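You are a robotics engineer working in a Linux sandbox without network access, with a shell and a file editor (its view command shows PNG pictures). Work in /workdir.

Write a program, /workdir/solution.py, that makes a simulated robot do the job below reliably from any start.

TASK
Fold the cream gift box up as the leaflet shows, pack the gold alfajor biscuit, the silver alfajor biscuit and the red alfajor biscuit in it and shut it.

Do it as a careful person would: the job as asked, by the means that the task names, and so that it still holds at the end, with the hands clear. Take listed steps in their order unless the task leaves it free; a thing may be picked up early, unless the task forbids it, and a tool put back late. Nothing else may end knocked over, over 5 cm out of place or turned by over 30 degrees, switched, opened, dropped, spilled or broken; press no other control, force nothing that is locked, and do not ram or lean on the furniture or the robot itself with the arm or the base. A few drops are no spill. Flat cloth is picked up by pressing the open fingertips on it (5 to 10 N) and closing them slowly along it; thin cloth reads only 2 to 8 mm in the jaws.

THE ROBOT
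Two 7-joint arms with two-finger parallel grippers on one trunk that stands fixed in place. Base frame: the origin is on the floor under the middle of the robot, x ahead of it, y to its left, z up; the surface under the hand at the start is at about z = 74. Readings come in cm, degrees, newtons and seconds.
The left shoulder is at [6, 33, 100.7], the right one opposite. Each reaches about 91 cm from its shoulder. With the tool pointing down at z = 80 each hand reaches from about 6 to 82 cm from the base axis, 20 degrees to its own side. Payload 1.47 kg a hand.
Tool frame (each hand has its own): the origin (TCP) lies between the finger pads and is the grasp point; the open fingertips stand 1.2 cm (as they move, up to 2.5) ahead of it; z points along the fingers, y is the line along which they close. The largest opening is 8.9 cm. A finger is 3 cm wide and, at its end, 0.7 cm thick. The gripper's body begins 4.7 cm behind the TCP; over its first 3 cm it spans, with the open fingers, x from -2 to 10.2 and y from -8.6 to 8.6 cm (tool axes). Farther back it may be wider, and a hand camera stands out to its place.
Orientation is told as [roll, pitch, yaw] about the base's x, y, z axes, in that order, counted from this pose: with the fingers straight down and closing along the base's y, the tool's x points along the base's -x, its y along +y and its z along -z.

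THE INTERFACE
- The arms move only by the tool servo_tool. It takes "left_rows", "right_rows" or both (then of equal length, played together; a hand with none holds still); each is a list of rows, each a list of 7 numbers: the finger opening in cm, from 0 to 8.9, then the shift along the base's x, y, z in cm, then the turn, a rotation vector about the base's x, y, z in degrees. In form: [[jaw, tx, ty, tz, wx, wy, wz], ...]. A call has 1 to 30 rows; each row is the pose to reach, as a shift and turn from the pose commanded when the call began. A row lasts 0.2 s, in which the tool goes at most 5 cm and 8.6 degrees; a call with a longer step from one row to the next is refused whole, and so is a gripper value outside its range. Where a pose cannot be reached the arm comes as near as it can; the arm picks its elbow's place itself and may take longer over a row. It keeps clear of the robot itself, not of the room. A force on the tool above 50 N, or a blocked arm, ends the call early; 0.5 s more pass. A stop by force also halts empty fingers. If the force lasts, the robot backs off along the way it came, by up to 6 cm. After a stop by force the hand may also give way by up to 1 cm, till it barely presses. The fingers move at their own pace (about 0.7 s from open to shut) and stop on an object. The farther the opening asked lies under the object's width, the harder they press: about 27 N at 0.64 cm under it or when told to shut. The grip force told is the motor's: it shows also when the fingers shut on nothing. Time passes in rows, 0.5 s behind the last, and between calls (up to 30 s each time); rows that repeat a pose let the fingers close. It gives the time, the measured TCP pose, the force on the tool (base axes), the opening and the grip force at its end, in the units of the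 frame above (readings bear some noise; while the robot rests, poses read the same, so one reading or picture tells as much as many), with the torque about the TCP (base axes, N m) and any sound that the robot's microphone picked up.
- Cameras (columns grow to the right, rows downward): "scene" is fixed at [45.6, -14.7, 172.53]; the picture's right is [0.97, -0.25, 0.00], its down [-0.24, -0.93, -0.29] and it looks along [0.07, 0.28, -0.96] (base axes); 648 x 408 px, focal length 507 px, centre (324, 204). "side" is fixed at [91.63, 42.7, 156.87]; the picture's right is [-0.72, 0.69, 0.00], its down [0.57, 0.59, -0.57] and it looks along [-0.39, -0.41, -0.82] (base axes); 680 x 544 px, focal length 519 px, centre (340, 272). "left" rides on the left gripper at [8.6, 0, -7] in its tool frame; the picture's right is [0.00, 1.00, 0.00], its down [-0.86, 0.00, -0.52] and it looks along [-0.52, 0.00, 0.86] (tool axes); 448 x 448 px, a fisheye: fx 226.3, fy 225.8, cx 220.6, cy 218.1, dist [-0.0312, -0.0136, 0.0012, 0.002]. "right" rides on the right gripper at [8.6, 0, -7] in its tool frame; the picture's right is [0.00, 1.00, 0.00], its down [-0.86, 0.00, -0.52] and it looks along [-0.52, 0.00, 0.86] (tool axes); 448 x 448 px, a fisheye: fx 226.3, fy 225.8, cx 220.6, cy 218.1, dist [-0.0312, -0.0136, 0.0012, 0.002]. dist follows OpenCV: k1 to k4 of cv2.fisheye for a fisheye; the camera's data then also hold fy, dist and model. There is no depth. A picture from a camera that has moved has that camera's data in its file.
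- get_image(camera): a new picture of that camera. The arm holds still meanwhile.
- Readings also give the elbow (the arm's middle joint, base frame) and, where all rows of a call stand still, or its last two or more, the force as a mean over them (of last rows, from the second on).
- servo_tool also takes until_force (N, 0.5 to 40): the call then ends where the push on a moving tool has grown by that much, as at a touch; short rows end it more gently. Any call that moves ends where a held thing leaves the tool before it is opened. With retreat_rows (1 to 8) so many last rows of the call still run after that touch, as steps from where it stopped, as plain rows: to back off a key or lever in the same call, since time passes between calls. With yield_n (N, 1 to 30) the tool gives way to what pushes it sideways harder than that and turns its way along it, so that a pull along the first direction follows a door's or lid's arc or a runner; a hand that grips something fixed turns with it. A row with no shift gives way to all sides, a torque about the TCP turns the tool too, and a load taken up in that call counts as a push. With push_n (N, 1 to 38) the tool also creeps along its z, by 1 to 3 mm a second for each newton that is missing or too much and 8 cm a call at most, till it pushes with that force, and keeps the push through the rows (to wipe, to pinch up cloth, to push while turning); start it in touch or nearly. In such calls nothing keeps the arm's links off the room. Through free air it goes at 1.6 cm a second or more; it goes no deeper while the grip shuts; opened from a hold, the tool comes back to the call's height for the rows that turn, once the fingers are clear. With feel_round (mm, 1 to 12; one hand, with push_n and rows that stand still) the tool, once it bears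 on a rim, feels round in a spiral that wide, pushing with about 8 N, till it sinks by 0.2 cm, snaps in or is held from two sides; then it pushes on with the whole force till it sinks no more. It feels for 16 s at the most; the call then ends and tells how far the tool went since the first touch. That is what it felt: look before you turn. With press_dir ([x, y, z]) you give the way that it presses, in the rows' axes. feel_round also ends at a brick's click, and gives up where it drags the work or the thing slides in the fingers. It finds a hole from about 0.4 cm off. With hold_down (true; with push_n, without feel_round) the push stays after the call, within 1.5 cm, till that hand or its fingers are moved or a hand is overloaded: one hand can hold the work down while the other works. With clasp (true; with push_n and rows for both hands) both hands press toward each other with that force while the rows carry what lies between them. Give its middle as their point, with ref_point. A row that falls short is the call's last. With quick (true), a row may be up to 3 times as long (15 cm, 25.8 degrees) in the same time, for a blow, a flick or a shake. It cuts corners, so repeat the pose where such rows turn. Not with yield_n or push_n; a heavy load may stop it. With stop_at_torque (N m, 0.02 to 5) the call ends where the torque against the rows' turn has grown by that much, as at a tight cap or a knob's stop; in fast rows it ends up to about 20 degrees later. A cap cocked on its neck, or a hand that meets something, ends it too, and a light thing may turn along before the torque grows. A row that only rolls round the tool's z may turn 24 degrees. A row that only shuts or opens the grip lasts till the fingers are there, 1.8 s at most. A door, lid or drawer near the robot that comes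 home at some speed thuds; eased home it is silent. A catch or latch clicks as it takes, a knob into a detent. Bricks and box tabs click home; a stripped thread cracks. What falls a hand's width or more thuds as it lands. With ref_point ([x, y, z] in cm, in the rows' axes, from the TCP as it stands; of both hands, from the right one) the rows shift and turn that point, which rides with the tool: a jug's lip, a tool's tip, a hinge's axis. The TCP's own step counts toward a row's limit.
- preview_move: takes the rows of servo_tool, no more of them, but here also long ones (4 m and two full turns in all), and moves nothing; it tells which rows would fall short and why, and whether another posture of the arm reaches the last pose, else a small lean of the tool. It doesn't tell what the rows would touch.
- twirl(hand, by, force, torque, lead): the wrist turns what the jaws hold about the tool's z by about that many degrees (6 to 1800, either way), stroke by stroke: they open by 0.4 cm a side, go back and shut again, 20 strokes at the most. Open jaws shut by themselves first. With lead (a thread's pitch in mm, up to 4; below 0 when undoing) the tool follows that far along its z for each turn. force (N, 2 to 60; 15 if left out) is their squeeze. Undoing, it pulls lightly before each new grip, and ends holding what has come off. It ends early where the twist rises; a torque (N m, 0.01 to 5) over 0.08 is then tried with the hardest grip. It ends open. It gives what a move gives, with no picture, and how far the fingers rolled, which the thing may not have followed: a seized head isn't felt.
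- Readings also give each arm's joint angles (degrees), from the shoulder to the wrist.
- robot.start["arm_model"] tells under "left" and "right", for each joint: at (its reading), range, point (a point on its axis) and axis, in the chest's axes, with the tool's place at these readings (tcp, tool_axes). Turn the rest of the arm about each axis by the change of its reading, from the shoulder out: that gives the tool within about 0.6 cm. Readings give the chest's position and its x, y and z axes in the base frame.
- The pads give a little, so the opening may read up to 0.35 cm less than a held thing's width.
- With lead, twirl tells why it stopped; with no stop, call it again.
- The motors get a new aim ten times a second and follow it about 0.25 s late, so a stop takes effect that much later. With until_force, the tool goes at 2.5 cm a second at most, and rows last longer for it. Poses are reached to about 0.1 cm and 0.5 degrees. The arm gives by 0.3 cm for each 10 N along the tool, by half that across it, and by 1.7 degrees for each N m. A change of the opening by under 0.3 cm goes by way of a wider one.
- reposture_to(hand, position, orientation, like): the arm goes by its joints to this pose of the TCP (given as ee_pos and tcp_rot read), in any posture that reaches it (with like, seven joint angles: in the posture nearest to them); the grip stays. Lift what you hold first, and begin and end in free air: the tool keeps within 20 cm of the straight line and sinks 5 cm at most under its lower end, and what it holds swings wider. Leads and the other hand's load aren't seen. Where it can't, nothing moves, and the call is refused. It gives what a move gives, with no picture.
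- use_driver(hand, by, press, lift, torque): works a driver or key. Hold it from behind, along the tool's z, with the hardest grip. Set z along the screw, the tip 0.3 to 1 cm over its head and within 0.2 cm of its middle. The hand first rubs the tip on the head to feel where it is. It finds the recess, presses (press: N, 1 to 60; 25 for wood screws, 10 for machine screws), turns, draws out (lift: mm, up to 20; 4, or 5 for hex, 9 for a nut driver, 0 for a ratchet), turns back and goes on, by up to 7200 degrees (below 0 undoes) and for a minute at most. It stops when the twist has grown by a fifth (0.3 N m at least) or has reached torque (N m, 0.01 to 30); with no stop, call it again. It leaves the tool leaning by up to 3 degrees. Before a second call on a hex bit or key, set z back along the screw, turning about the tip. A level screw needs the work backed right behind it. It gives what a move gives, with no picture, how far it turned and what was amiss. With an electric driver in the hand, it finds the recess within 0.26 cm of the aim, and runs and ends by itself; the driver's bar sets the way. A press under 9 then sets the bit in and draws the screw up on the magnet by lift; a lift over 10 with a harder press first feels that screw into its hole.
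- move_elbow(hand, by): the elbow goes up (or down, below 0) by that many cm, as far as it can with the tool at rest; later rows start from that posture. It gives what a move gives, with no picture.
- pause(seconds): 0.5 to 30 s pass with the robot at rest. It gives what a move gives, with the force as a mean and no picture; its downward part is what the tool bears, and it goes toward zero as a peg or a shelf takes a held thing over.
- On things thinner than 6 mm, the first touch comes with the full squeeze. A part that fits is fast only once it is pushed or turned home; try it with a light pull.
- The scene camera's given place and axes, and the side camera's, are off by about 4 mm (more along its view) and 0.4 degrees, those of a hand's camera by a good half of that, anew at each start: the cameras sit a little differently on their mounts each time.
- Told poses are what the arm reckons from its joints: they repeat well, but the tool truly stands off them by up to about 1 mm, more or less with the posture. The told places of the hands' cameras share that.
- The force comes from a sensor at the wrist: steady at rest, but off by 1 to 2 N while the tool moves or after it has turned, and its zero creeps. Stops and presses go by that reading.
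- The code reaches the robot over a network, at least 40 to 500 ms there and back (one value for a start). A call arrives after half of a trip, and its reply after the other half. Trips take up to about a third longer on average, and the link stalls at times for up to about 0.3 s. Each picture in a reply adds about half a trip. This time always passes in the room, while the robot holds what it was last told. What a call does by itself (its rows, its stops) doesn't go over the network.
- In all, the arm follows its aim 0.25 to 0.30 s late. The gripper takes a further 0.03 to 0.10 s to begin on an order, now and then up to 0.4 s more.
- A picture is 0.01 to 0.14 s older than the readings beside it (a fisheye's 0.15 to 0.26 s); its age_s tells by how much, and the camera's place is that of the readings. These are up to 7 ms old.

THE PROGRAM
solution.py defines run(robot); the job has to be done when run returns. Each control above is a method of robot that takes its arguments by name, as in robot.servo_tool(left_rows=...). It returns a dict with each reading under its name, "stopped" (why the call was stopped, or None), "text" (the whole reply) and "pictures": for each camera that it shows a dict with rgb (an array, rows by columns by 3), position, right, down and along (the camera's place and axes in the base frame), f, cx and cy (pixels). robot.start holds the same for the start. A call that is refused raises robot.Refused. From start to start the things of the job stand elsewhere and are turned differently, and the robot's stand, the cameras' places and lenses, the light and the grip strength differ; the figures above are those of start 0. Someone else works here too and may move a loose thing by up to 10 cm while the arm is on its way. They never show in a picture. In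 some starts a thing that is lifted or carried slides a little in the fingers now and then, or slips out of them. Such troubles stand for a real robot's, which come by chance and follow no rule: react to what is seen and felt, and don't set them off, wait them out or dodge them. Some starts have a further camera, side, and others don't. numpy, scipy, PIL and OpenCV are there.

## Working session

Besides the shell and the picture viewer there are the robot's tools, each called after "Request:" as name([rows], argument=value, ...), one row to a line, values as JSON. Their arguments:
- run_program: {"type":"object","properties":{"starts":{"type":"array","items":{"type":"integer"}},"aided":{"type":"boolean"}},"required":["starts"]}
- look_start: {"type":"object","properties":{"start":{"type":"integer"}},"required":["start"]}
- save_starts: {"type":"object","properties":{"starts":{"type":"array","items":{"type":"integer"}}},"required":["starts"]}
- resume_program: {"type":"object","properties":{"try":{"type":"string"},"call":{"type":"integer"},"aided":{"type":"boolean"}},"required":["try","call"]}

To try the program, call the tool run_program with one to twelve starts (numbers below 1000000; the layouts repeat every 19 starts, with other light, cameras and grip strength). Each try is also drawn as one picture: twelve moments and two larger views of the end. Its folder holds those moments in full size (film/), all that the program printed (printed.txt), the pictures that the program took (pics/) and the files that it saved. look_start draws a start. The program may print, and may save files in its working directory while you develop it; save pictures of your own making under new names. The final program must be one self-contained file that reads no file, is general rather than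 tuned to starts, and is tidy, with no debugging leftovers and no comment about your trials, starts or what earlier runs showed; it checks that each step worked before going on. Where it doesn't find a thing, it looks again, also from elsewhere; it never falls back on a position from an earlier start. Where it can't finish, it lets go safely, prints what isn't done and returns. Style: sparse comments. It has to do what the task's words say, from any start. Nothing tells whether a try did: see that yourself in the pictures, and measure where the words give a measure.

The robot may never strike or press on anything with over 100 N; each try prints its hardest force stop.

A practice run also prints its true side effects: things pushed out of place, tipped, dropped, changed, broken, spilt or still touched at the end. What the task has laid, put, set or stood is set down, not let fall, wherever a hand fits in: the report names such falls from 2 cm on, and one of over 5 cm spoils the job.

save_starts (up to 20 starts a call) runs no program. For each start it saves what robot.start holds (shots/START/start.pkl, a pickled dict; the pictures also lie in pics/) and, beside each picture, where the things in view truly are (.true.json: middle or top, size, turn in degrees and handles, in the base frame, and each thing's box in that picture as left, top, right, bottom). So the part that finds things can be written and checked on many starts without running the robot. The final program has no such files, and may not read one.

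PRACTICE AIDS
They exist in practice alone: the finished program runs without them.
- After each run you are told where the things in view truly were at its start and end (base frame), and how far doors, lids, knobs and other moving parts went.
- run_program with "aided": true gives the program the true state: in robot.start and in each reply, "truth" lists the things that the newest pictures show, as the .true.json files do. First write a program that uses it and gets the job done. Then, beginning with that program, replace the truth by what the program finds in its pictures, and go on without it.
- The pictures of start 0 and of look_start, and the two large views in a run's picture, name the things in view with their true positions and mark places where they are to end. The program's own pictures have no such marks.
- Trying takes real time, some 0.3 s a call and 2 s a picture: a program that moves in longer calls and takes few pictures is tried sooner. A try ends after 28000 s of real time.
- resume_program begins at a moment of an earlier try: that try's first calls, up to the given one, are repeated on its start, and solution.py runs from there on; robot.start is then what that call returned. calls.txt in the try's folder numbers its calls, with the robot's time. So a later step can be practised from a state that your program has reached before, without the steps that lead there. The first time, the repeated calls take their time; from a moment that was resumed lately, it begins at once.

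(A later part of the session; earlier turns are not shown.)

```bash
                self.folder.roll_in(crease)
            self.folder.seat_tabs(crease)

        self.turn_box(90)
        square = dict.fromkeys(("front wall", "wall top", "inner wall", "left side", "right side"), 90)
        self.until(lambda box: box["front wall"] > 82 and self.arms.clicks >= 2, fold, square)
        self.eyes.box.update(square)
        self.eyes.box.update({"left front ear": 90, "right front ear": 90})
        self.eyes.box, _ = refine(self.eyes.box, self.eyes.views, PLACE)

    def back_wall(self):
        self.until(lambda box: box["tipped"] > 30, self.folder.raise_back, {"tipped": 44})

    def flap_and_wings(self):
        self.until(lambda box: box["flap"] > 38, lambda: self.folder.fold_up("flap", 3.45, 100, -7, 32, 14),
                   {"flap": 54, "tipped": self.eyes.box["tipped"]})
        self.turn_box(0, (min(0, max(52, self.eyes.table.edge + 4) - self.middle[0]), 0))
        for side in HANDS:
            peaks = iter((152, 160, 168))
            self.until(lambda box: box[side + " wing"] > 86, lambda: self.folder.wing(side, next(peaks)),
                       {side + " wing": 93, "tipped": self.eyes.box["tipped"]})
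        self.turn_box(0, upright=True)

    def pack(self):
        eyes = self.eyes
        eyes.find_biscuits(eyes.views)
        right, between, left = sorted(COLOURS, key=lambda c: eyes.biscuits[c][1])
        slots = {between: 0, left: 5.8, right: -5.8}
        for _ in range(10):
            seen = eyes.find_biscuits(eyes.views)
            astray = [c for c, y in slots.items()
                      if c not in seen or (abs(eyes.box.local(eyes.biscuits[c]) - (0.3, y)) > (1.1, 0.7)).any()]
            if not astray:
                return
            colour = astray[0]
            x, y = eyes.box.local(eyes.biscuits[colour])
            if not eyes.box.holds(eyes.biscuits[colour]) and (abs(x) > 12 or abs(y) < 17):
                beside = eyes.box.point(0, 21 * np.sign(y))
                self.packer.put_aside(colour, np.linalg.norm(eyes.table.points - beside, axis=-1))
            self.packer.put_in(colour, slots[colour])
            eyes.look()
        raise Failed("the %s biscuit does not lie in its place" % colour)

    def shut(self):
        def closed(box):
            return box["back wall"] > 78 and box["back wall"] + box["lid"] > 170

        self.turn_box(90, (0, 6 - self.middle[1]))
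        self.until(closed, self.folder.shut, {"back wall": 88, "lid": 92, "flap": 88})
        self.arms.let_go()


def run(robot):
    job = Job(robot)
    steps = job.steps()
    for i, (name, step) in enumerate(steps):
        try:
            step()
        except (Failed, robot.Refused) as why:
            job.arms.let_go()
            print("Stopped while %s: %s. Not done: %s." % (name, why, ", ".join(n for n, _ in steps[i:])))
            return
    print("The box is folded, packed and shut.")
E
cat >> src/b_box.py <<'E'

    def local(self, point):
        return ((point - self.point(0, 0)) @ turn(UP, self["angle"]))[:2]

    def holds(self, point):
        return (abs(self.local(point)) < (BACK, SIDE)).all()
E
python3 - <<'E'
s=open('/workdir/src/a_motion.py').read().replace("import re\n","import itertools\nimport re\n"); open('/workdir/src/a_motion.py','w').write(s)
s=open('/workdir/src/d_fold.py').read()
s+='''        self.eyes.box = box.changed(PLACE, (*(middle - heading(box["angle"] + by) * 4.3)[:2], box["angle"] + by))
'''
open('/workdir/src/d_fold.py','w').write(s)
s=open('/workdir/src/dev.py').read()
s=s[:s.index('class TrueEyes')]
s=s[:s.index('class TrueBox')]+s[s.index('class Spy'):]
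s=s.replace("def print(*a):\n","def print(*a):\n    if str(a[0]).startswith(('Stopped','The box')): builtins.print(*a)\n")
s=s.replace("('move','go','travel')","('move','go','travel','wait','grip')").replace("if 'left_ee_pos' in r:","if 'left_ee_pos' in r and f.f_code.co_name!='rest':")
s+='''_run,_look,_refine,_fb,_cal,_steps=run,Eyes.look,refine,Eyes.find_biscuit,Eyes.calibrate,Job.steps
DEV={}
def refine(box,views,names,cameras=()):
    b,q=_refine(box,views,names,cameras); r=DEV['r']; t=''
    if '' in r.seen:
        e=r.seen['']; a=e['yaw']+90; p=vec(*e['centre'])+heading(a)*5.65*(cos(e['tilt'])-1)
        t='err(%.2f %.2f %.1f)'%(b['x']-p[0],b['y']-p[1],wrap(b['angle']-a))
    tr=lambda n:'/%.0f'%r.seen[n]['now'] if n in r.seen else '/%.0f'%r.seen['']['tilt'] if n=='tipped' and '' in r.seen else ''
    print('== %d fit q%.2f'%(r.n,q),t,*['%s=%.1f%s'%(n,b[n],tr(n.replace('wing','lid wing').replace('flap','lid flap'))) for n in names],*[c.error for c in cameras])
    pickle.dump((dict(box),dict(b),names,q,r.seen,[(v.lens,v.camera.gains,v.camera.error) for v in views],DEV['job'].eyes.table.border),open('fit%03d.pkl'%r.n,'wb'))
    return b,q
def fb(s,c,views):
    p=_fb(s,c,views); T=[vec(*e['centre']) for n,e in DEV['r'].seen.items() if n.startswith('alf')]
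    print('  b',c,None if p is None else p[:2],*([min(((p-t)[:2] for t in T),key=np.linalg.norm)] if T and p is not None else []))
    return p
Eyes.find_biscuit=fb
Failed.__init__=lambda s,*a:print('## FAILED',*a)
def steps(job):
    DEV['job']=job; e=job.eyes; out=[]
    def wrapd(i,n,f):
        def g():
            print('## %d step %d %s'%(DEV['r'].n,i,n))
            if i: pickle.dump(dict(i=i,n=DEV['r'].n,box=dict(e.box),table=e.table.__dict__,biscuits=e.biscuits,middle=job.middle,cams={h:c.__dict__ for h,c in e.cameras.items()},aim={h:a.__dict__ for h,a in job.arms.aim.items()}),open('state%d.pkl'%i,'wb'))
            f()
        return n,g
    out=[wrapd(i,*s) for i,s in enumerate(_steps(job))][:DEV.get('last',99)+1]
    if 'state' in DEV:
        import zlib,base64
        S=pickle.loads(zlib.decompress(base64.b64decode(DEV['state']))); DEV['r'].n+=S['n']
        e.box=Box(S['box']); e.table=Table.__new__(Table); e.table.__dict__=S['table']; e.biscuits=S['biscuits']; job.middle=S['middle']
        for h in HANDS: e.cameras[h].__dict__=S['cams'][h]; job.arms.aim[h].__dict__=S['aim'][h]
        e.views=[e.view(h) for h in HANDS]; out=out[S['i']:]
    return out
Job.steps=steps
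def run(robot):
    DEV['r']=Spy(robot); _run(DEV['r'])
'''
open('/workdir/src/dev.py','w').write(s)
E
cat > tools/dev.sh <<'E'
#!/bin/bash
# tools/dev.sh [last_step] [run_dir step]  -> dev build (log.txt, fit*.pkl, state*.pkl); with run_dir+step prints the call to resume from
cd /workdir; python3 - "$@" <<'P' > exp/cfg.py
import sys,zlib,base64,pickle
a=sys.argv[1:]
if a: print("DEV['last']=%s"%a[0])
if len(a)>2:
    d=open('runs/%s/state%s.pkl'%(a[1],a[2]),'rb').read(); print("DEV['state']=%r"%base64.b64encode(zlib.compress(d))); print('resume call',pickle.loads(d)['n'],file=sys.stderr)
P
./build.sh exp/cfg.py
E
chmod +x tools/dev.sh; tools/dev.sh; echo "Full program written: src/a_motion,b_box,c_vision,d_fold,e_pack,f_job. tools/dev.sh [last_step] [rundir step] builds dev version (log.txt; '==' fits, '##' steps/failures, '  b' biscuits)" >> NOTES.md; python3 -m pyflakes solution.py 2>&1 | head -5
```

```text
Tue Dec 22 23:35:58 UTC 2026
python3.13: No module named pyflakes
```

```bash
cd /workdir && cat build.sh tools/dev.sh && wc -l src/*.py && cat src/a_motion.py src/b_box.py
```

```text
#!/bin/bash
cd /workdir
if [ -n "$1" ]; then cat src/[a-z]_*.py src/dev.py $1 > solution.py; else cat src/[a-z]_*.py > solution.py; fi
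python3 -m py_compile solution.py; date
#!/bin/bash
# tools/dev.sh [last_step] [run_dir step]  -> dev build (log.txt, fit*.pkl, state*.pkl); with run_dir+step prints the call to resume from
cd /workdir; python3 - "$@" <<'P' > exp/cfg.py
import sys,zlib,base64,pickle
a=sys.argv[1:]
if a: print("DEV['last']=%s"%a[0])
if len(a)>2:
    d=open('runs/%s/state%s.pkl'%(a[1],a[2]),'rb').read(); print("DEV['state']=%r"%base64.b64encode(zlib.compress(d))); print('resume call',pickle.loads(d)['n'],file=sys.stderr)
P
./build.sh exp/cfg.py
  250 src/a_motion.py
   74 src/b_box.py
  315 src/c_vision.py
  313 src/d_fold.py
   76 src/dev.py
  110 src/e_pack.py
  159 src/f_job.py
 1297 total
"""Folds the gift box as its leaflet shows, packs the three alfajores and shuts it."""
import itertools
import re

import cv2
import numpy as np
from scipy import ndimage, optimize
from scipy.spatial.transform import Rotation

HANDS = ("left", "right")
SIGN = {"left": 1, "right": -1}
OTHER = {"left": "right", "right": "left"}
TABLE = 74.0
CARD = 0.3
BACK = 5.65  # from the middle of the box's base to its front and back creases
SIDE = 10.15
RADIUS = 2.65  # of a biscuit
COLOURS = ("gold", "silver", "red")
FINGER = 0.7
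OPEN = 8.9
STIFFNESS = 14.0  # N for each cm that a hand is sent into an obstacle
UP = np.array([0.0, 0.0, 1.0])
POSTURE = [60, -25, -40, 120, -18, 78, 30]


class Failed(Exception):
    pass


def vec(*values):
    return np.array(values, float)


def sin(a):
    return np.sin(np.radians(a))


def cos(a):
    return np.cos(np.radians(a))


def wrap(a, period=360.0):
    return (a + period / 2) % period - period / 2


def heading(a):
    return vec(cos(a), sin(a), 0)


def bearing(v):
    return np.degrees(np.arctan2(v[1], v[0]))


def turn(axis, angle):
    return Rotation.from_rotvec(np.asarray(axis, float) * angle, degrees=True).as_matrix()


def turn_between(a, b):
    return Rotation.from_matrix(b @ a.T).as_rotvec(degrees=True)


def shoulder(hand):
    return vec(6, 33 * SIGN[hand], TABLE)


def finger_length(jaw):
    """How far the fingertips stand ahead of the TCP; they swing on 5.5 cm links."""
    return np.sqrt(5.5 ** 2 - (jaw / 2 - 0.9) ** 2) - 2.95


class Pose:
    def __init__(self, pos, rot, jaw):
        self.pos, self.rot, self.jaw = np.array(pos, float), rot, float(np.clip(jaw, 0, OPEN))

    @classmethod
    def at_tip(cls, tip, rot, jaw):
        return cls(tip + rot @ UP * finger_length(jaw), rot, jaw)

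    @property
    def tip(self):
        return self.pos - self.rot @ UP * finger_length(self.jaw)

    def moved(self, by):
        return Pose(self.pos + by, self.rot, self.jaw)

    def with_jaw(self, jaw):
        return Pose(self.pos, self.rot, jaw)

    def at_height(self, height):
        return self.moved(UP * (TABLE + height - self.tip[2]))

    def swung(self, pivot, rot):
        return Pose(pivot + rot @ (self.pos - pivot), rot @ self.rot, self.jaw)

    def drawn_back(self, by):
        return self.moved(self.rot @ UP * by)

    def toward(self, goal, t):
        rot = turn(turn_between(self.rot, goal.rot), t) @ self.rot
        return Pose(self.pos + (goal.pos - self.pos) * t, rot, self.jaw + (goal.jaw - self.jaw) * t)


class Arms:
    """Absolute paths for the two hands on top of the robot's relative rows."""

    def __init__(self, robot):
        self.robot = robot
        self.reading = robot.pause(seconds=0.5)
        self.aim = {h: self.pose(h) for h in HANDS}
        self.zero = {h: np.zeros(3) for h in HANDS}
        self.clicks = 0

    def note(self, reply):
        self.reading = reply
        self.clicks += sum(line.count("click") for line in reply["text"].splitlines() if line.startswith("heard"))
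        return reply

    def pose(self, hand):
        r = self.reading
        rot = Rotation.from_euler("xyz", r[hand + "_tcp_rot"], degrees=True).as_matrix()
        return Pose(r[hand + "_ee_pos"], rot, r[hand + "_gripper_width"])

    def force(self, hand):
        return np.array(self.reading[hand + "_wrist_force"]) - self.zero[hand]

    def tare(self, *hands):
        for h in hands:
            self.zero[h] = np.array(self.reading[h + "_wrist_force"])

    def rows(self, hand, poses):
        start = self.aim[hand]
        return [[p.jaw, *(p.pos - start.pos).tolist(), *turn_between(start.rot, p.rot).tolist()] for p in poses]

    def subdivide(self, paths, step):
        dense, last = {h: [] for h in paths}, dict(self.aim)
        for i in range(max(map(len, paths.values()))):
            goal = {h: path[min(i, len(path) - 1)] for h, path in paths.items()}
            need = max(max(np.linalg.norm(g.pos - last[h].pos) / step,
                           np.linalg.norm(turn_between(last[h].rot, g.rot)) / 8.2) for h, g in goal.items())
            n = max(1, int(np.ceil(need - 1e-6)))
            for h, g in goal.items():
                dense[h] += [last[h].toward(g, (j + 1) / n) for j in range(n)]
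            last = goal
        return dense

    def move(self, paths, step=4.0, stop_on_loss=False, **options):
        """Plays a pose or a list of poses for each hand; returns why it ended early, if it did."""
        paths = {h: [p] if isinstance(p, Pose) else list(p) for h, p in paths.items()}
        while all(paths.values()):
            dense = self.subdivide(paths, step)
            rows = {h + "_rows": self.rows(h, d[:30]) for h, d in dense.items()}
            reply = self.note(self.robot.servo_tool(**rows, **options))
            why, done = reply["stopped"], 30
            if why:
                row = re.search(r"stopped in row (\d+)", reply["text"])
                done = int(row.group(1)) if row else 30
            short = [h for h in dense if h + " hand out of reach" in reply["text"]]
            for h, d in dense.items():
                self.aim[h] = d[:done][-1]
            wanted = dict(self.aim)
            for h in HANDS if why else short:
                self.aim[h] = self.pose(h).with_jaw(wanted[h].jaw)
            if short:
                return "out of reach"
            if why and (stop_on_loss or "left the tool" not in reply["text"]):
                return why
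            paths = {h: d[done:] for h, d in dense.items()}
            if why:  # a stop also lets off a hand that was pressing
                paths = {h: paths.get(h) or [wanted[h]] for h in HANDS}
        return None

    def go(self, paths, step=4.0):
        why = self.move(paths, step)
        if why:
            raise Failed("a move ended early (%s)" % why)

    def wait(self, seconds):
        self.note(self.robot.pause(seconds=seconds))

    def rest(self):
        """Lets the free hands settle, and takes out any error that early stops have left in their aims."""
        self.wait(0.5)
        for h in HANDS:
            pose, aim = self.pose(h), self.aim[h]
            if np.linalg.norm(pose.pos - aim.pos) > 0.22 or np.linalg.norm(turn_between(pose.rot, aim.rot)) > 1:
                self.aim[h] = pose.with_jaw(aim.jaw)

    def grip(self, hand, jaw):
        self.go({hand: [self.aim[hand].with_jaw(jaw)] * 3})
        return self.pose(hand).jaw

    def settle(self, goals):
        """Makes up for what loaded arms give."""
        for _ in range(2):
            self.go({h: self.aim[h].moved(np.clip(g.pos - self.pose(h).pos, -0.5, 0.5)) for h, g in goals.items()}, 0.5)

    def travel(self, goals, height):
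        """Up to a clear height, across, and down to each hand's goal."""
        paths = {}
        for h, goal in goals.items():
            start = self.aim[h]
            rise = start.at_height(max(height, start.tip[2] - TABLE))
            over = goal.at_height(max(height, goal.tip[2] - TABLE))
            paths[h] = [rise, rise, over, over, goal]
        self.go(paths)

    def take_posture(self):
        """Brings each arm into the posture in which its wrist has room to turn either way."""
        for h in HANDS:
            for x, y, z in ((48, 26, 102), (45, 32, 106), (52, 22, 108)):
                try:
                    self.note(self.robot.reposture_to(hand=h, position=[x, y * SIGN[h], z], orientation=[0, 0, 180],
                                                      like=POSTURE))
                except self.robot.Refused:
                    continue
                self.aim[h] = Pose(vec(x, y * SIGN[h], z), turn(UP, 180), self.aim[h].jaw)
                break
            else:
                raise Failed("the %s arm found no working posture" % h)
        self.rest()

    def press(self, hand, direction, newtons, limit):
        """Advances along direction until the hand pushes that hard; False if it met nothing."""
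        start = self.aim[hand].pos
        for _ in range(6):
            force = self.force(hand)
            missing = newtons + force @ direction
            if abs(missing) < max(1.2, 0.15 * newtons):
                return True
            room = limit - (self.aim[hand].pos - start) @ direction
            if room < 0.01 and missing > 0:
                break
            self.go({hand: self.aim[hand].moved(direction * min(0.8 * missing / STIFFNESS, room))}, 0.5)
        return -self.force(hand) @ direction > 0.6 * newtons

    def bear_down(self, hand, newtons, touch=0.5):
        self.tare(hand)
        # A loaded arm creeps away from its shoulder, so the push is aimed a little toward it.
        inward = (shoulder(hand) - self.aim[hand].pos) * (1, 1, 0)
        down = -UP + 0.2 * inward / np.linalg.norm(inward)
        start = self.aim[hand].at_height(touch)
        self.go({hand: [start, start.moved(down * 0.8 * newtons / STIFFNESS)]}, 0.5)
        if not self.press(hand, -UP, newtons, 1.8):
            raise Failed("found nothing to hold down")

    def let_go(self):
        """Opens the fingers a little and draws both hands up and apart."""
        self.move({h: [self.aim[h].with_jaw(self.pose(h).jaw + 1.5)] * 3 for h in HANDS})
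        self.move({h: self.aim[h].drawn_back(6).moved(UP * 2) for h in HANDS}, 1.5)
        self.move({h: [self.aim[h].at_height(20), Pose(vec(48, 26 * s, 100), turn(UP, 180), 3)] for h, s in SIGN.items()})


def mirrored(half):
    return half + [(x, -y) for x, y in reversed(half)]


def blank():
    """Each panel of the flat blank: its parent, a point on its crease, its way outward and its outline."""
    panels = {
        "base": (None, (BACK, 0), 180, mirrored([(-BACK, SIDE), (BACK, SIDE)])),
        "front wall": ("base", (-BACK, 0), 180, mirrored([(-9.95, SIDE), (-BACK, SIDE)])),
        "wall top": ("front wall", (-9.95, 0), 180, mirrored([(-10.64, 9.7), (-9.95, 9.7)])),
        "inner wall": ("wall top", (-10.64, 0), 180, mirrored([(-14.8, 9.7), (-10.64, 9.7)])),
        "back wall": ("base", (BACK, 0), 0, mirrored([(BACK, SIDE), (9.95, SIDE)])),
        "lid": ("back wall", (9.95, 0), 0, mirrored([(9.95, 9.7), (20.25, 9.7)])),
        "flap": ("lid", (20.25, 0), 0, mirrored([(20.25, 9.25), (23.7, 8.15)])),
    }
    for side, s in SIGN.items():
        for name, parent, (x, y), outward, outline in (
                ("side", "base", (0, SIDE), 90, [(-5.3, SIDE), (-5.3, 14.5), (5.3, 14.5), (5.3, SIDE)]),
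                ("front ear", side + " side", (-5.3, 12), 180,
                 [(-10.9, 10.4), (-10.9, 13.2), (-9.0, 14.3), (-5.3, 14.3), (-5.3, 10.4)]),
                ("back ear", side + " side", (5.3, 12), 0,
                 [(5.3, 10.4), (5.3, 14.3), (8.5, 14.3), (10.35, 13.2), (10.35, 10.4)]),
                ("wing", "lid", (16.2, 9.7), 90,
                 [(10.5, 9.7), (11.4, 11.5), (12.7, 12.7), (14.3, 13.25), (18.2, 13.25), (19.5, 9.7)])):
            panels[side + " " + name] = (parent, (x, y * s), outward * s, [(u, v * s) for u, v in outline])
    return panels


def dotted(outline):
    corners = np.array(outline, float)
    return np.vstack([np.linspace(a, b, int(np.linalg.norm(b - a) / 0.7) + 1, endpoint=False)
                      for a, b in zip(corners, np.roll(corners, -1, 0))])


PANELS = blank()
RIMS = {name: np.stack([np.insert(dotted(p[3]), 2, z, 1) for z in (0, CARD / 2, CARD)]) for name, p in PANELS.items()}
PLACE = ("x", "y", "angle")


class Box(dict):
    """Where the box lies and how far each crease is folded. Its own x runs from the base to the lid.

    "tipped" is a fold of the back wall that has left the lid on the table and raised the tray instead.
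    """

    def __missing__(self, name):
        return 0.0

    def changed(self, names, values):
        return Box({**self, **dict(zip(names, values))})

    def point(self, x, y, z=0.0):
        return vec(self["x"], self["y"], TABLE) + turn(UP, self["angle"]) @ vec(x, y, z)

    def rims(self):
        """Each panel's outline in the robot's frame, at its two faces and between them."""
        frames, rims = {None: (turn(UP, self["angle"]), self.point(0, 0))}, []
        for name, (parent, pivot, outward, _) in PANELS.items():
            rot, shift = frames[parent]
            angle = self[name] + self["tipped"] * (name in ("base", "back wall"))
            if angle:
                fold, pivot = turn(heading(outward - 90), angle), vec(*pivot, CARD / 2)
                rot, shift = rot @ fold, shift + rot @ (pivot - fold @ pivot)
            frames[name] = rot, shift
            rims.append(RIMS[name] @ rot.T + shift)
        return rims

    def local(self, point):
        return ((point - self.point(0, 0)) @ turn(UP, self["angle"]))[:2]

    def holds(self, point):
        return (abs(self.local(point)) < (BACK, SIDE)).all()
```

```bash
cd /workdir && cat src/c_vision.py
```

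```text
def warmth(rgb):
    return (rgb[..., 0] - rgb[..., 2]) / (rgb[..., 0] + rgb[..., 2] + 10)


def tone(rgb):
    """0 on the blue table and 1 on the card, in a colour-balanced picture."""
    return (warmth(rgb) + 0.19) / 0.33


def sample(image, pixels):
    pixels = np.float32(pixels)
    return cv2.remap(image, pixels[..., 0], pixels[..., 1], cv2.INTER_LINEAR)


def grid(low, high, cell, height):
    x, y = np.meshgrid(np.arange(low[0], high[0], cell), np.arange(low[1], high[1], cell), indexing="ij")
    return np.stack([x, y, np.full_like(x, TABLE + height)], -1)


def paint(shape, outlines):
    mask = np.zeros(shape, np.uint8)
    for outline in outlines:
        cv2.fillPoly(mask, [np.int32(np.clip(outline, -5000, 5000) * 16)], 1, shift=4)
    return mask


class View:
    """One picture from a hand's camera, with the gripper masked out."""

    def __init__(self, picture, jaw, camera):
        self.lens, self.camera = picture, camera
        self.position = vec(*picture["position"])
        self.axes = np.array([picture[k] for k in ("right", "down", "along")], float)
        rgb = cv2.GaussianBlur(np.float32(picture["rgb"]), (0, 0), 0.8)
        centre = vec(picture["cx"], picture["cy"])
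        half = vec((7 * jaw, 14), (18 + 11 * jaw, 14), (48 + 12 * jaw, 80), (160 + 6 * jaw, 118), (250, 250),
                   (0, 250), (0, 118), (7 * jaw, 118)) * picture["f"] / 226
        hidden = paint(rgb.shape[:2], [centre + half, centre + half * (-1, 1)])
        rows, columns = np.indices(rgb.shape[:2])
        self.valid = np.float32((np.hypot(columns - centre[0], rows - centre[1]) < picture["f"]) & (hidden == 0))
        if camera.gains is None:
            lit = rgb[(self.valid > 0) & (rgb.sum(2) > 120)]
            table = np.median(lit[warmth(lit) < np.percentile(warmth(lit), 10) + 0.07], 0)
            camera.gains = vec(0.67, 0.85, 1.0) / table * table[1] / 0.85
        self.rgb = np.float32(rgb * camera.gains)
        self.tone = tone(self.rgb)
        self.card = np.clip(4 * (self.tone - 0.6), -1, 1) * self.valid

    def project(self, points, error=None):
        error = self.camera.error if error is None else error
        local = (points - self.position) @ (turn(error[3:], 1) @ self.axes).T - error[:3]
        radius = np.hypot(local[..., 0], local[..., 1]) + 1e-9
        angle = np.arctan2(radius, local[..., 2])
        bent = angle * (1 + sum(k * np.minimum(angle, 1.3) ** (2 * i + 2) for i, k in enumerate(self.lens["dist"])))
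        return (local[..., :2] * (bent / radius)[..., None] * vec(self.lens["f"], self.lens["fy"])
                + vec(self.lens["cx"], self.lens["cy"]))

    def outlines(self, rims):
        return np.split(self.project(np.hstack(rims)), np.cumsum([r.shape[1] for r in rims])[:-1], 1)

    def keep_to(self, border):
        """Only what hides the table can be told to be card."""
        self.card *= paint(self.card.shape, [self.project(border)])

    def overlap(self, rims):
        mask = paint(self.card.shape, [layer for outline in self.outlines(rims) for layer in outline[::2]])
        return float(self.card[mask > 0].sum())

    def edges(self, rims, reach):
        """Pairs points on the model's silhouette with the nearest step from card to table in the picture."""
        outlines = self.outlines(rims)
        mask = paint(np.multiply(self.card.shape, 4), [layer * 4 for outline in outlines for layer in outline])
        mask = cv2.morphologyEx(mask, cv2.MORPH_CLOSE, np.ones((7, 7), np.uint8))
        pixels = np.hstack(outlines).reshape(-1, 2)
        normals = np.hstack([np.roll(o, 1, 1) - np.roll(o, -1, 1) for o in outlines]).reshape(-1, 2)[:, ::-1] * (1, -1)
        normals /= np.linalg.norm(normals, axis=1, keepdims=True) + 1e-9
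        ahead, behind = sample(mask, 4 * (pixels + vec(0.6, -0.6)[:, None, None] * normals)).astype(int)
        index = np.flatnonzero(ahead != behind)
        if len(index) == 0:
            return index, pixels[index], normals[index], np.zeros(0), 0
        pixels, normals = pixels[index], (normals * (behind - ahead)[:, None])[index]
        steps = np.arange(-reach - 3, reach + 3.1, 0.25)
        lines = pixels[:, None] + steps[:, None] * normals[:, None]
        tones, valid = np.minimum(sample(self.tone, lines), 1.1), sample(self.valid, lines) > 0.99
        level = ndimage.gaussian_filter1d(sample(self.rgb[..., 0] - 0.95 * self.rgb[..., 2], lines), 2, axis=1)
        step = ((tones[:, :-24] > 0.7) & (tones[:, 24:] < 0.5) & valid[:, :-24] & valid[:, 24:]
                & (level[:, 11:-13] > 0) & (level[:, 13:-11] <= 0))
        nearest = np.argmin(np.where(step, abs(steps[12:-12]), 99), 1)
        found, offsets = step.any(1), steps[12:-12][nearest]
        expected = int((abs(sample(self.card, lines[:, -4:])).min(1) > 0).sum())
        return index[found], (pixels + offsets[:, None] * normals)[found], normals[found], offsets[found], expected


class Camera:
    """What is learnt about a camera: its colour cast and how it sits on its mount (cm and degrees)."""

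    def __init__(self):
        self.gains, self.error = None, np.zeros(6)


def search(box, views, names):
    """Shifts and folds the model, in ever finer steps, until it covers the card in the views best."""
    def score(b):
        rims = b.rims()
        return sum(v.overlap(rims) for v in views) - 0.5 * sum(abs(b[n] - box[n]) for n in names)

    best, top = box, score(box)
    for size in (3, 1.5, 0.7, 0.3):
        for _ in range(8):
            before = top
            for name in names:
                for way in (size, -size):
                    other = best.changed([name], [best[name] + way * {"x": 1, "y": 1, "angle": 3}.get(name, 8)])
                    value = score(other) if name in PLACE or -5 <= other[name] <= 125 else top
                    if value > top:
                        best, top = other, value
            if top == before:
                break
    return best


def refine(box, views, names, cameras=()):
    """Fits the model's edges, and the mounts of the given cameras. Also returns the share of edges that agree."""
    first = np.array([box[n] for n in names] + [0.0] * 6 * len(cameras))
    spread = np.array([3.0 if n in PLACE else 10.0 for n in names] + [0.22] * 6 * len(cameras))
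    for reach in (8, 4, 3):
        matches = [v.edges(box.rims(), reach) for v in views]

        def residuals(values):
            points = np.hstack(box.changed(names, values).rims()).reshape(-1, 3)
            errors = dict(zip(cameras, values[len(names):].reshape(-1, 6)))
            gaps = np.hstack([((v.project(points[index], errors.get(v.camera)) - seen) * normals).sum(1)
                              for v, (index, seen, normals, _, _) in zip(views, matches)])
            return np.hstack([0.5 * np.sign(gaps) * np.sqrt(np.log1p(gaps ** 2)), (values - first) / spread])

        values = optimize.least_squares(residuals, np.hstack([[box[n] for n in names], *(c.error for c in cameras)]),
                                        x_scale=spread, max_nfev=12).x
        box = box.changed(names, values)
        for camera, error in zip(cameras, values[len(names):].reshape(-1, 6)):
            camera.error = error
    matches = [v.edges(box.rims(), 3) for v in views]
    return box, sum((abs(m[3]) < 2).sum() for m in matches) / max(150, sum(m[4] for m in matches))


def ring(cell, inner, outer, sector=None):
    n = int(outer / cell) + 1
    x, y = np.mgrid[-n:n + 1, -n:n + 1] * cell
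    kernel = np.clip(np.minimum(outer - np.hypot(x, y), np.hypot(x, y) - inner) / cell + 0.5, 0, 1)
    if sector is not None:
        kernel *= abs(wrap(np.degrees(np.arctan2(y, x)) - sector)) < 35
    return np.float32(kernel / kernel.sum())


def biscuit_score(view, colour, points, cell):
    """How much each point looks like the middle of the biscuit in foil of that colour; 1 at best."""
    def mean(image, *band):
        return cv2.filter2D(np.float32(image), -1, ring(cell, *band))

    def all_round(image, *band):
        sectors = np.sort([mean(image, *band, a) for a in range(0, 360, 45)], 0)
        return (sectors[0] + sectors.mean(0)) / 2

    pixels = view.project(points)
    rgb = sample(view.rgb, pixels)
    r, g, b = np.moveaxis(rgb, -1, 0)
    if colour == "silver":
        foil = np.clip((tone(rgb) - 0.25) / 0.25, 0, 1)
        score = 2 * all_round(foil, 1.9, 2.4) - 1 - mean(foil, -1, 1.5)
    else:
        foil = np.clip((tone(rgb) - 1.35) / 0.4, 0, 1)
        yellow = np.clip(((g - b) / (abs(r - b) + 5) - 0.25) / 0.2, 0, 1)
        score = all_round(foil * (yellow if colour == "gold" else 1 - yellow), 1.7, 2.6) - mean(foil, 2.7, 3.6)
    return score * (mean(sample(view.valid, pixels), -1, 3.0) > 0.98)


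class Table:
    """A map of the table top from above: where it ends, and what stands on it."""

    CELL = 0.5

    def __init__(self, views):
        self.points = grid((15, -70), (115, 70), self.CELL, CARD / 2)
        self.blue = np.zeros(self.points.shape[:2], bool)
        for view in views:
            pixels = view.project(self.points)
            self.blue |= (sample(view.tone, pixels) < 0.35) & (sample(view.valid, pixels) > 0.99)
        labels, count = ndimage.label(ndimage.binary_opening(self.blue, iterations=3))
        sizes = np.bincount(labels.ravel()) * (np.arange(count + 1) > 0)
        if sizes.max() * self.CELL ** 2 < 500:
            raise Failed("the table is not in sight")
        cells = np.argwhere(sizes[labels] > 0.25 * sizes.max())
        hull = cv2.convexHull(np.int32(cells))[:, 0]
        self.top = paint(self.blue.shape, [hull[:, ::-1]]) > 0
        self.border = np.insert(dotted(self.points[hull[:, 0], hull[:, 1], :2]), 2, TABLE, 1)
        self.edge = self.points[..., 0][self.top & (abs(self.points[..., 1]) < 10)].min()
        self.inset = ndimage.distance_transform_edt(self.top) * self.CELL
        self.room = np.full(self.blue.shape, 99.0)

    def cells(self, points):
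        return (np.asarray(points)[..., :2] - self.points[0, 0, :2]) / self.CELL

    def at(self, field, points):
        return ndimage.map_coordinates(field, np.moveaxis(np.atleast_2d(self.cells(points)), -1, 0), order=1,
                                       mode="nearest")

    def distance_to(self, box):
        covered = paint(self.blue.shape, [self.cells(rim[1])[:, ::-1] for rim in box.rims()])
        return ndimage.distance_transform_edt(covered == 0) * self.CELL

    def find_blank(self):
        evidence = np.float32(np.where(self.blue, -1, 1) * self.top)
        best = (-np.inf, None)
        for angle in range(-180, 180, 4):
            shape = paint((121, 121), [rim[1, :, 1::-1] / self.CELL + 60 for rim in Box(angle=angle).rims()])
            template = 3.0 * shape - 2.0 * ndimage.binary_dilation(shape, iterations=3)
            score = cv2.filter2D(evidence, -1, np.float32(template), borderType=cv2.BORDER_CONSTANT)
            if score.max() > best[0]:
                x, y, _ = self.points.reshape(-1, 3)[score.argmax()]
                best = (score.max(), Box(x=x, y=y, angle=angle))
        return best[1]

    def mark_obstacles(self, box, biscuits):
        other = ~self.blue & (self.top | (self.points[..., 0] > self.edge + 10)) & (self.distance_to(box) > 1)
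        for place in biscuits:
            other &= np.linalg.norm((self.points - place)[..., :2], axis=-1) > RADIUS + 1.2
        self.room = ndimage.distance_transform_edt(~ndimage.binary_opening(other, iterations=3)) * self.CELL


def viewpoint(target, offset, yaw=180):
    """The hand's pose that puts its camera at target + offset, with the target in view above the fingers."""
    rot = turn(UP, yaw)
    axis = np.cross(rot @ vec(sin(13), 0, -cos(13)), -offset / np.linalg.norm(offset))
    size = np.linalg.norm(axis) + 1e-9
    rot = turn(axis / size, np.degrees(np.arcsin(size))) @ rot
    return Pose(target + offset - rot @ vec(-8.6, 0, 7), rot, 0)


class Eyes:
    def __init__(self, arms):
        self.arms, self.cameras = arms, {h: Camera() for h in HANDS}
        self.table, self.box, self.biscuits, self.views = None, None, {}, []

    def view(self, hand):
        picture = self.arms.robot.get_image(camera=hand)["pictures"][hand]
        view = View(picture, self.arms.pose(hand).jaw, self.cameras[hand])
        if self.table:
            view.keep_to(self.table.border)
        return view

    def pair(self, target, offset, apart=0, twist=0):
        """A view from each hand; the right one mirrors the left one about the target."""
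        self.arms.travel({h: viewpoint(target + vec(0, apart * s, 0), vec(*offset) * (1, s, 1), 180 + twist * s)
                          for h, s in SIGN.items()}, 16)
        self.arms.rest()
        return [self.view(h) for h in HANDS]

    def survey(self):
        """Maps the table and finds the flat blank and the biscuits on it."""
        views = []
        for apart, twist in ((24, 0), (34, 45), (16, 80)):
            views += self.pair(vec(52, 0, TABLE), (0, 0, 36), apart, twist)
            views += self.pair(vec(80, 0, TABLE), (-22, 0, 40), apart)
            self.table = Table(views)
            for view in views:
                view.keep_to(self.table.border)
            self.box, agreement = refine(search(self.table.find_blank(), views[-4:], PLACE), views[-4:], PLACE)
            if self.find_biscuits(views) == set(COLOURS) and agreement > 0.5:
                self.table.mark_obstacles(self.box, self.biscuits.values())
                return
        raise Failed("the blank and the three biscuits were not all found")

    def look(self, *creases, **expected):
        """Finds the box again and measures the given creases, starting from the angles expected of them."""
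        guess = Box({**self.box, **expected})
        for offset in ((0, 16, 31), (-8, 22, 36), (2, 24, 26)):
            self.views = self.pair(self.box.point(4.3, 0), offset)
            names = PLACE + creases
            box, agreement = refine(search(guess, self.views, names), self.views, names)
            if agreement > 0.65:
                self.box = box
                return box
        raise Failed("the box is not in sight, or not in the shape it should have")

    def calibrate(self):
        """Learns how the cameras sit from views of the flat blank with the hands turned in several ways."""
        middle = self.box.point(4.3, 0)
        views = self.views + self.pair(middle, (-4, 21, 27), twist=100) + self.pair(middle, (4, 13, 25), twist=-35)
        self.box, _ = refine(self.box, views, PLACE, list(self.cameras.values()))

    def find_biscuit(self, colour, views):
        points = grid((25, -60), (105, 60), 1 / 3, 1.4)
        scores = [biscuit_score(v, colour, points, 1 / 3) * (self.table.at(self.table.inset, points) > 1) for v in views]
        seen = [(v, points.reshape(-1, 3)[s.argmax()]) for v, s in zip(views, scores)
                if s.max() > max(0.4, 0.75 * np.max(scores))]
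        if not seen:
            return None
        view, place = min(seen, key=lambda pair: np.linalg.norm(pair[0].position - pair[1]))
        points = grid(place - 6, place + 6, 0.1, 1.8 if colour == "silver" else 1.0)
        score = biscuit_score(view, colour, points, 0.1)[35:-35, 35:-35]
        place = points[35:-35, 35:-35][score > score.max() - 0.06].mean(0)
        self.biscuits[colour] = vec(*place[:2], TABLE)
        return self.biscuits[colour]

    def find_biscuits(self, views):
        return {c for c in COLOURS if self.find_biscuit(c, views) is not None}

    def hunt(self, colour):
        """Looks all over the table for a biscuit that is not where it was."""
        for x, offset, apart in ((56, (0, 0, 36), 22), (78, (-20, 0, 40), 26), (50, (0, 0, 32), 38),
                                 (self.box["x"], (0, 14, 30), 0)):
            if self.find_biscuit(colour, self.pair(vec(x, 0, TABLE), offset, apart)) is not None:
                return
        raise Failed("the %s biscuit was not found" % colour)
```

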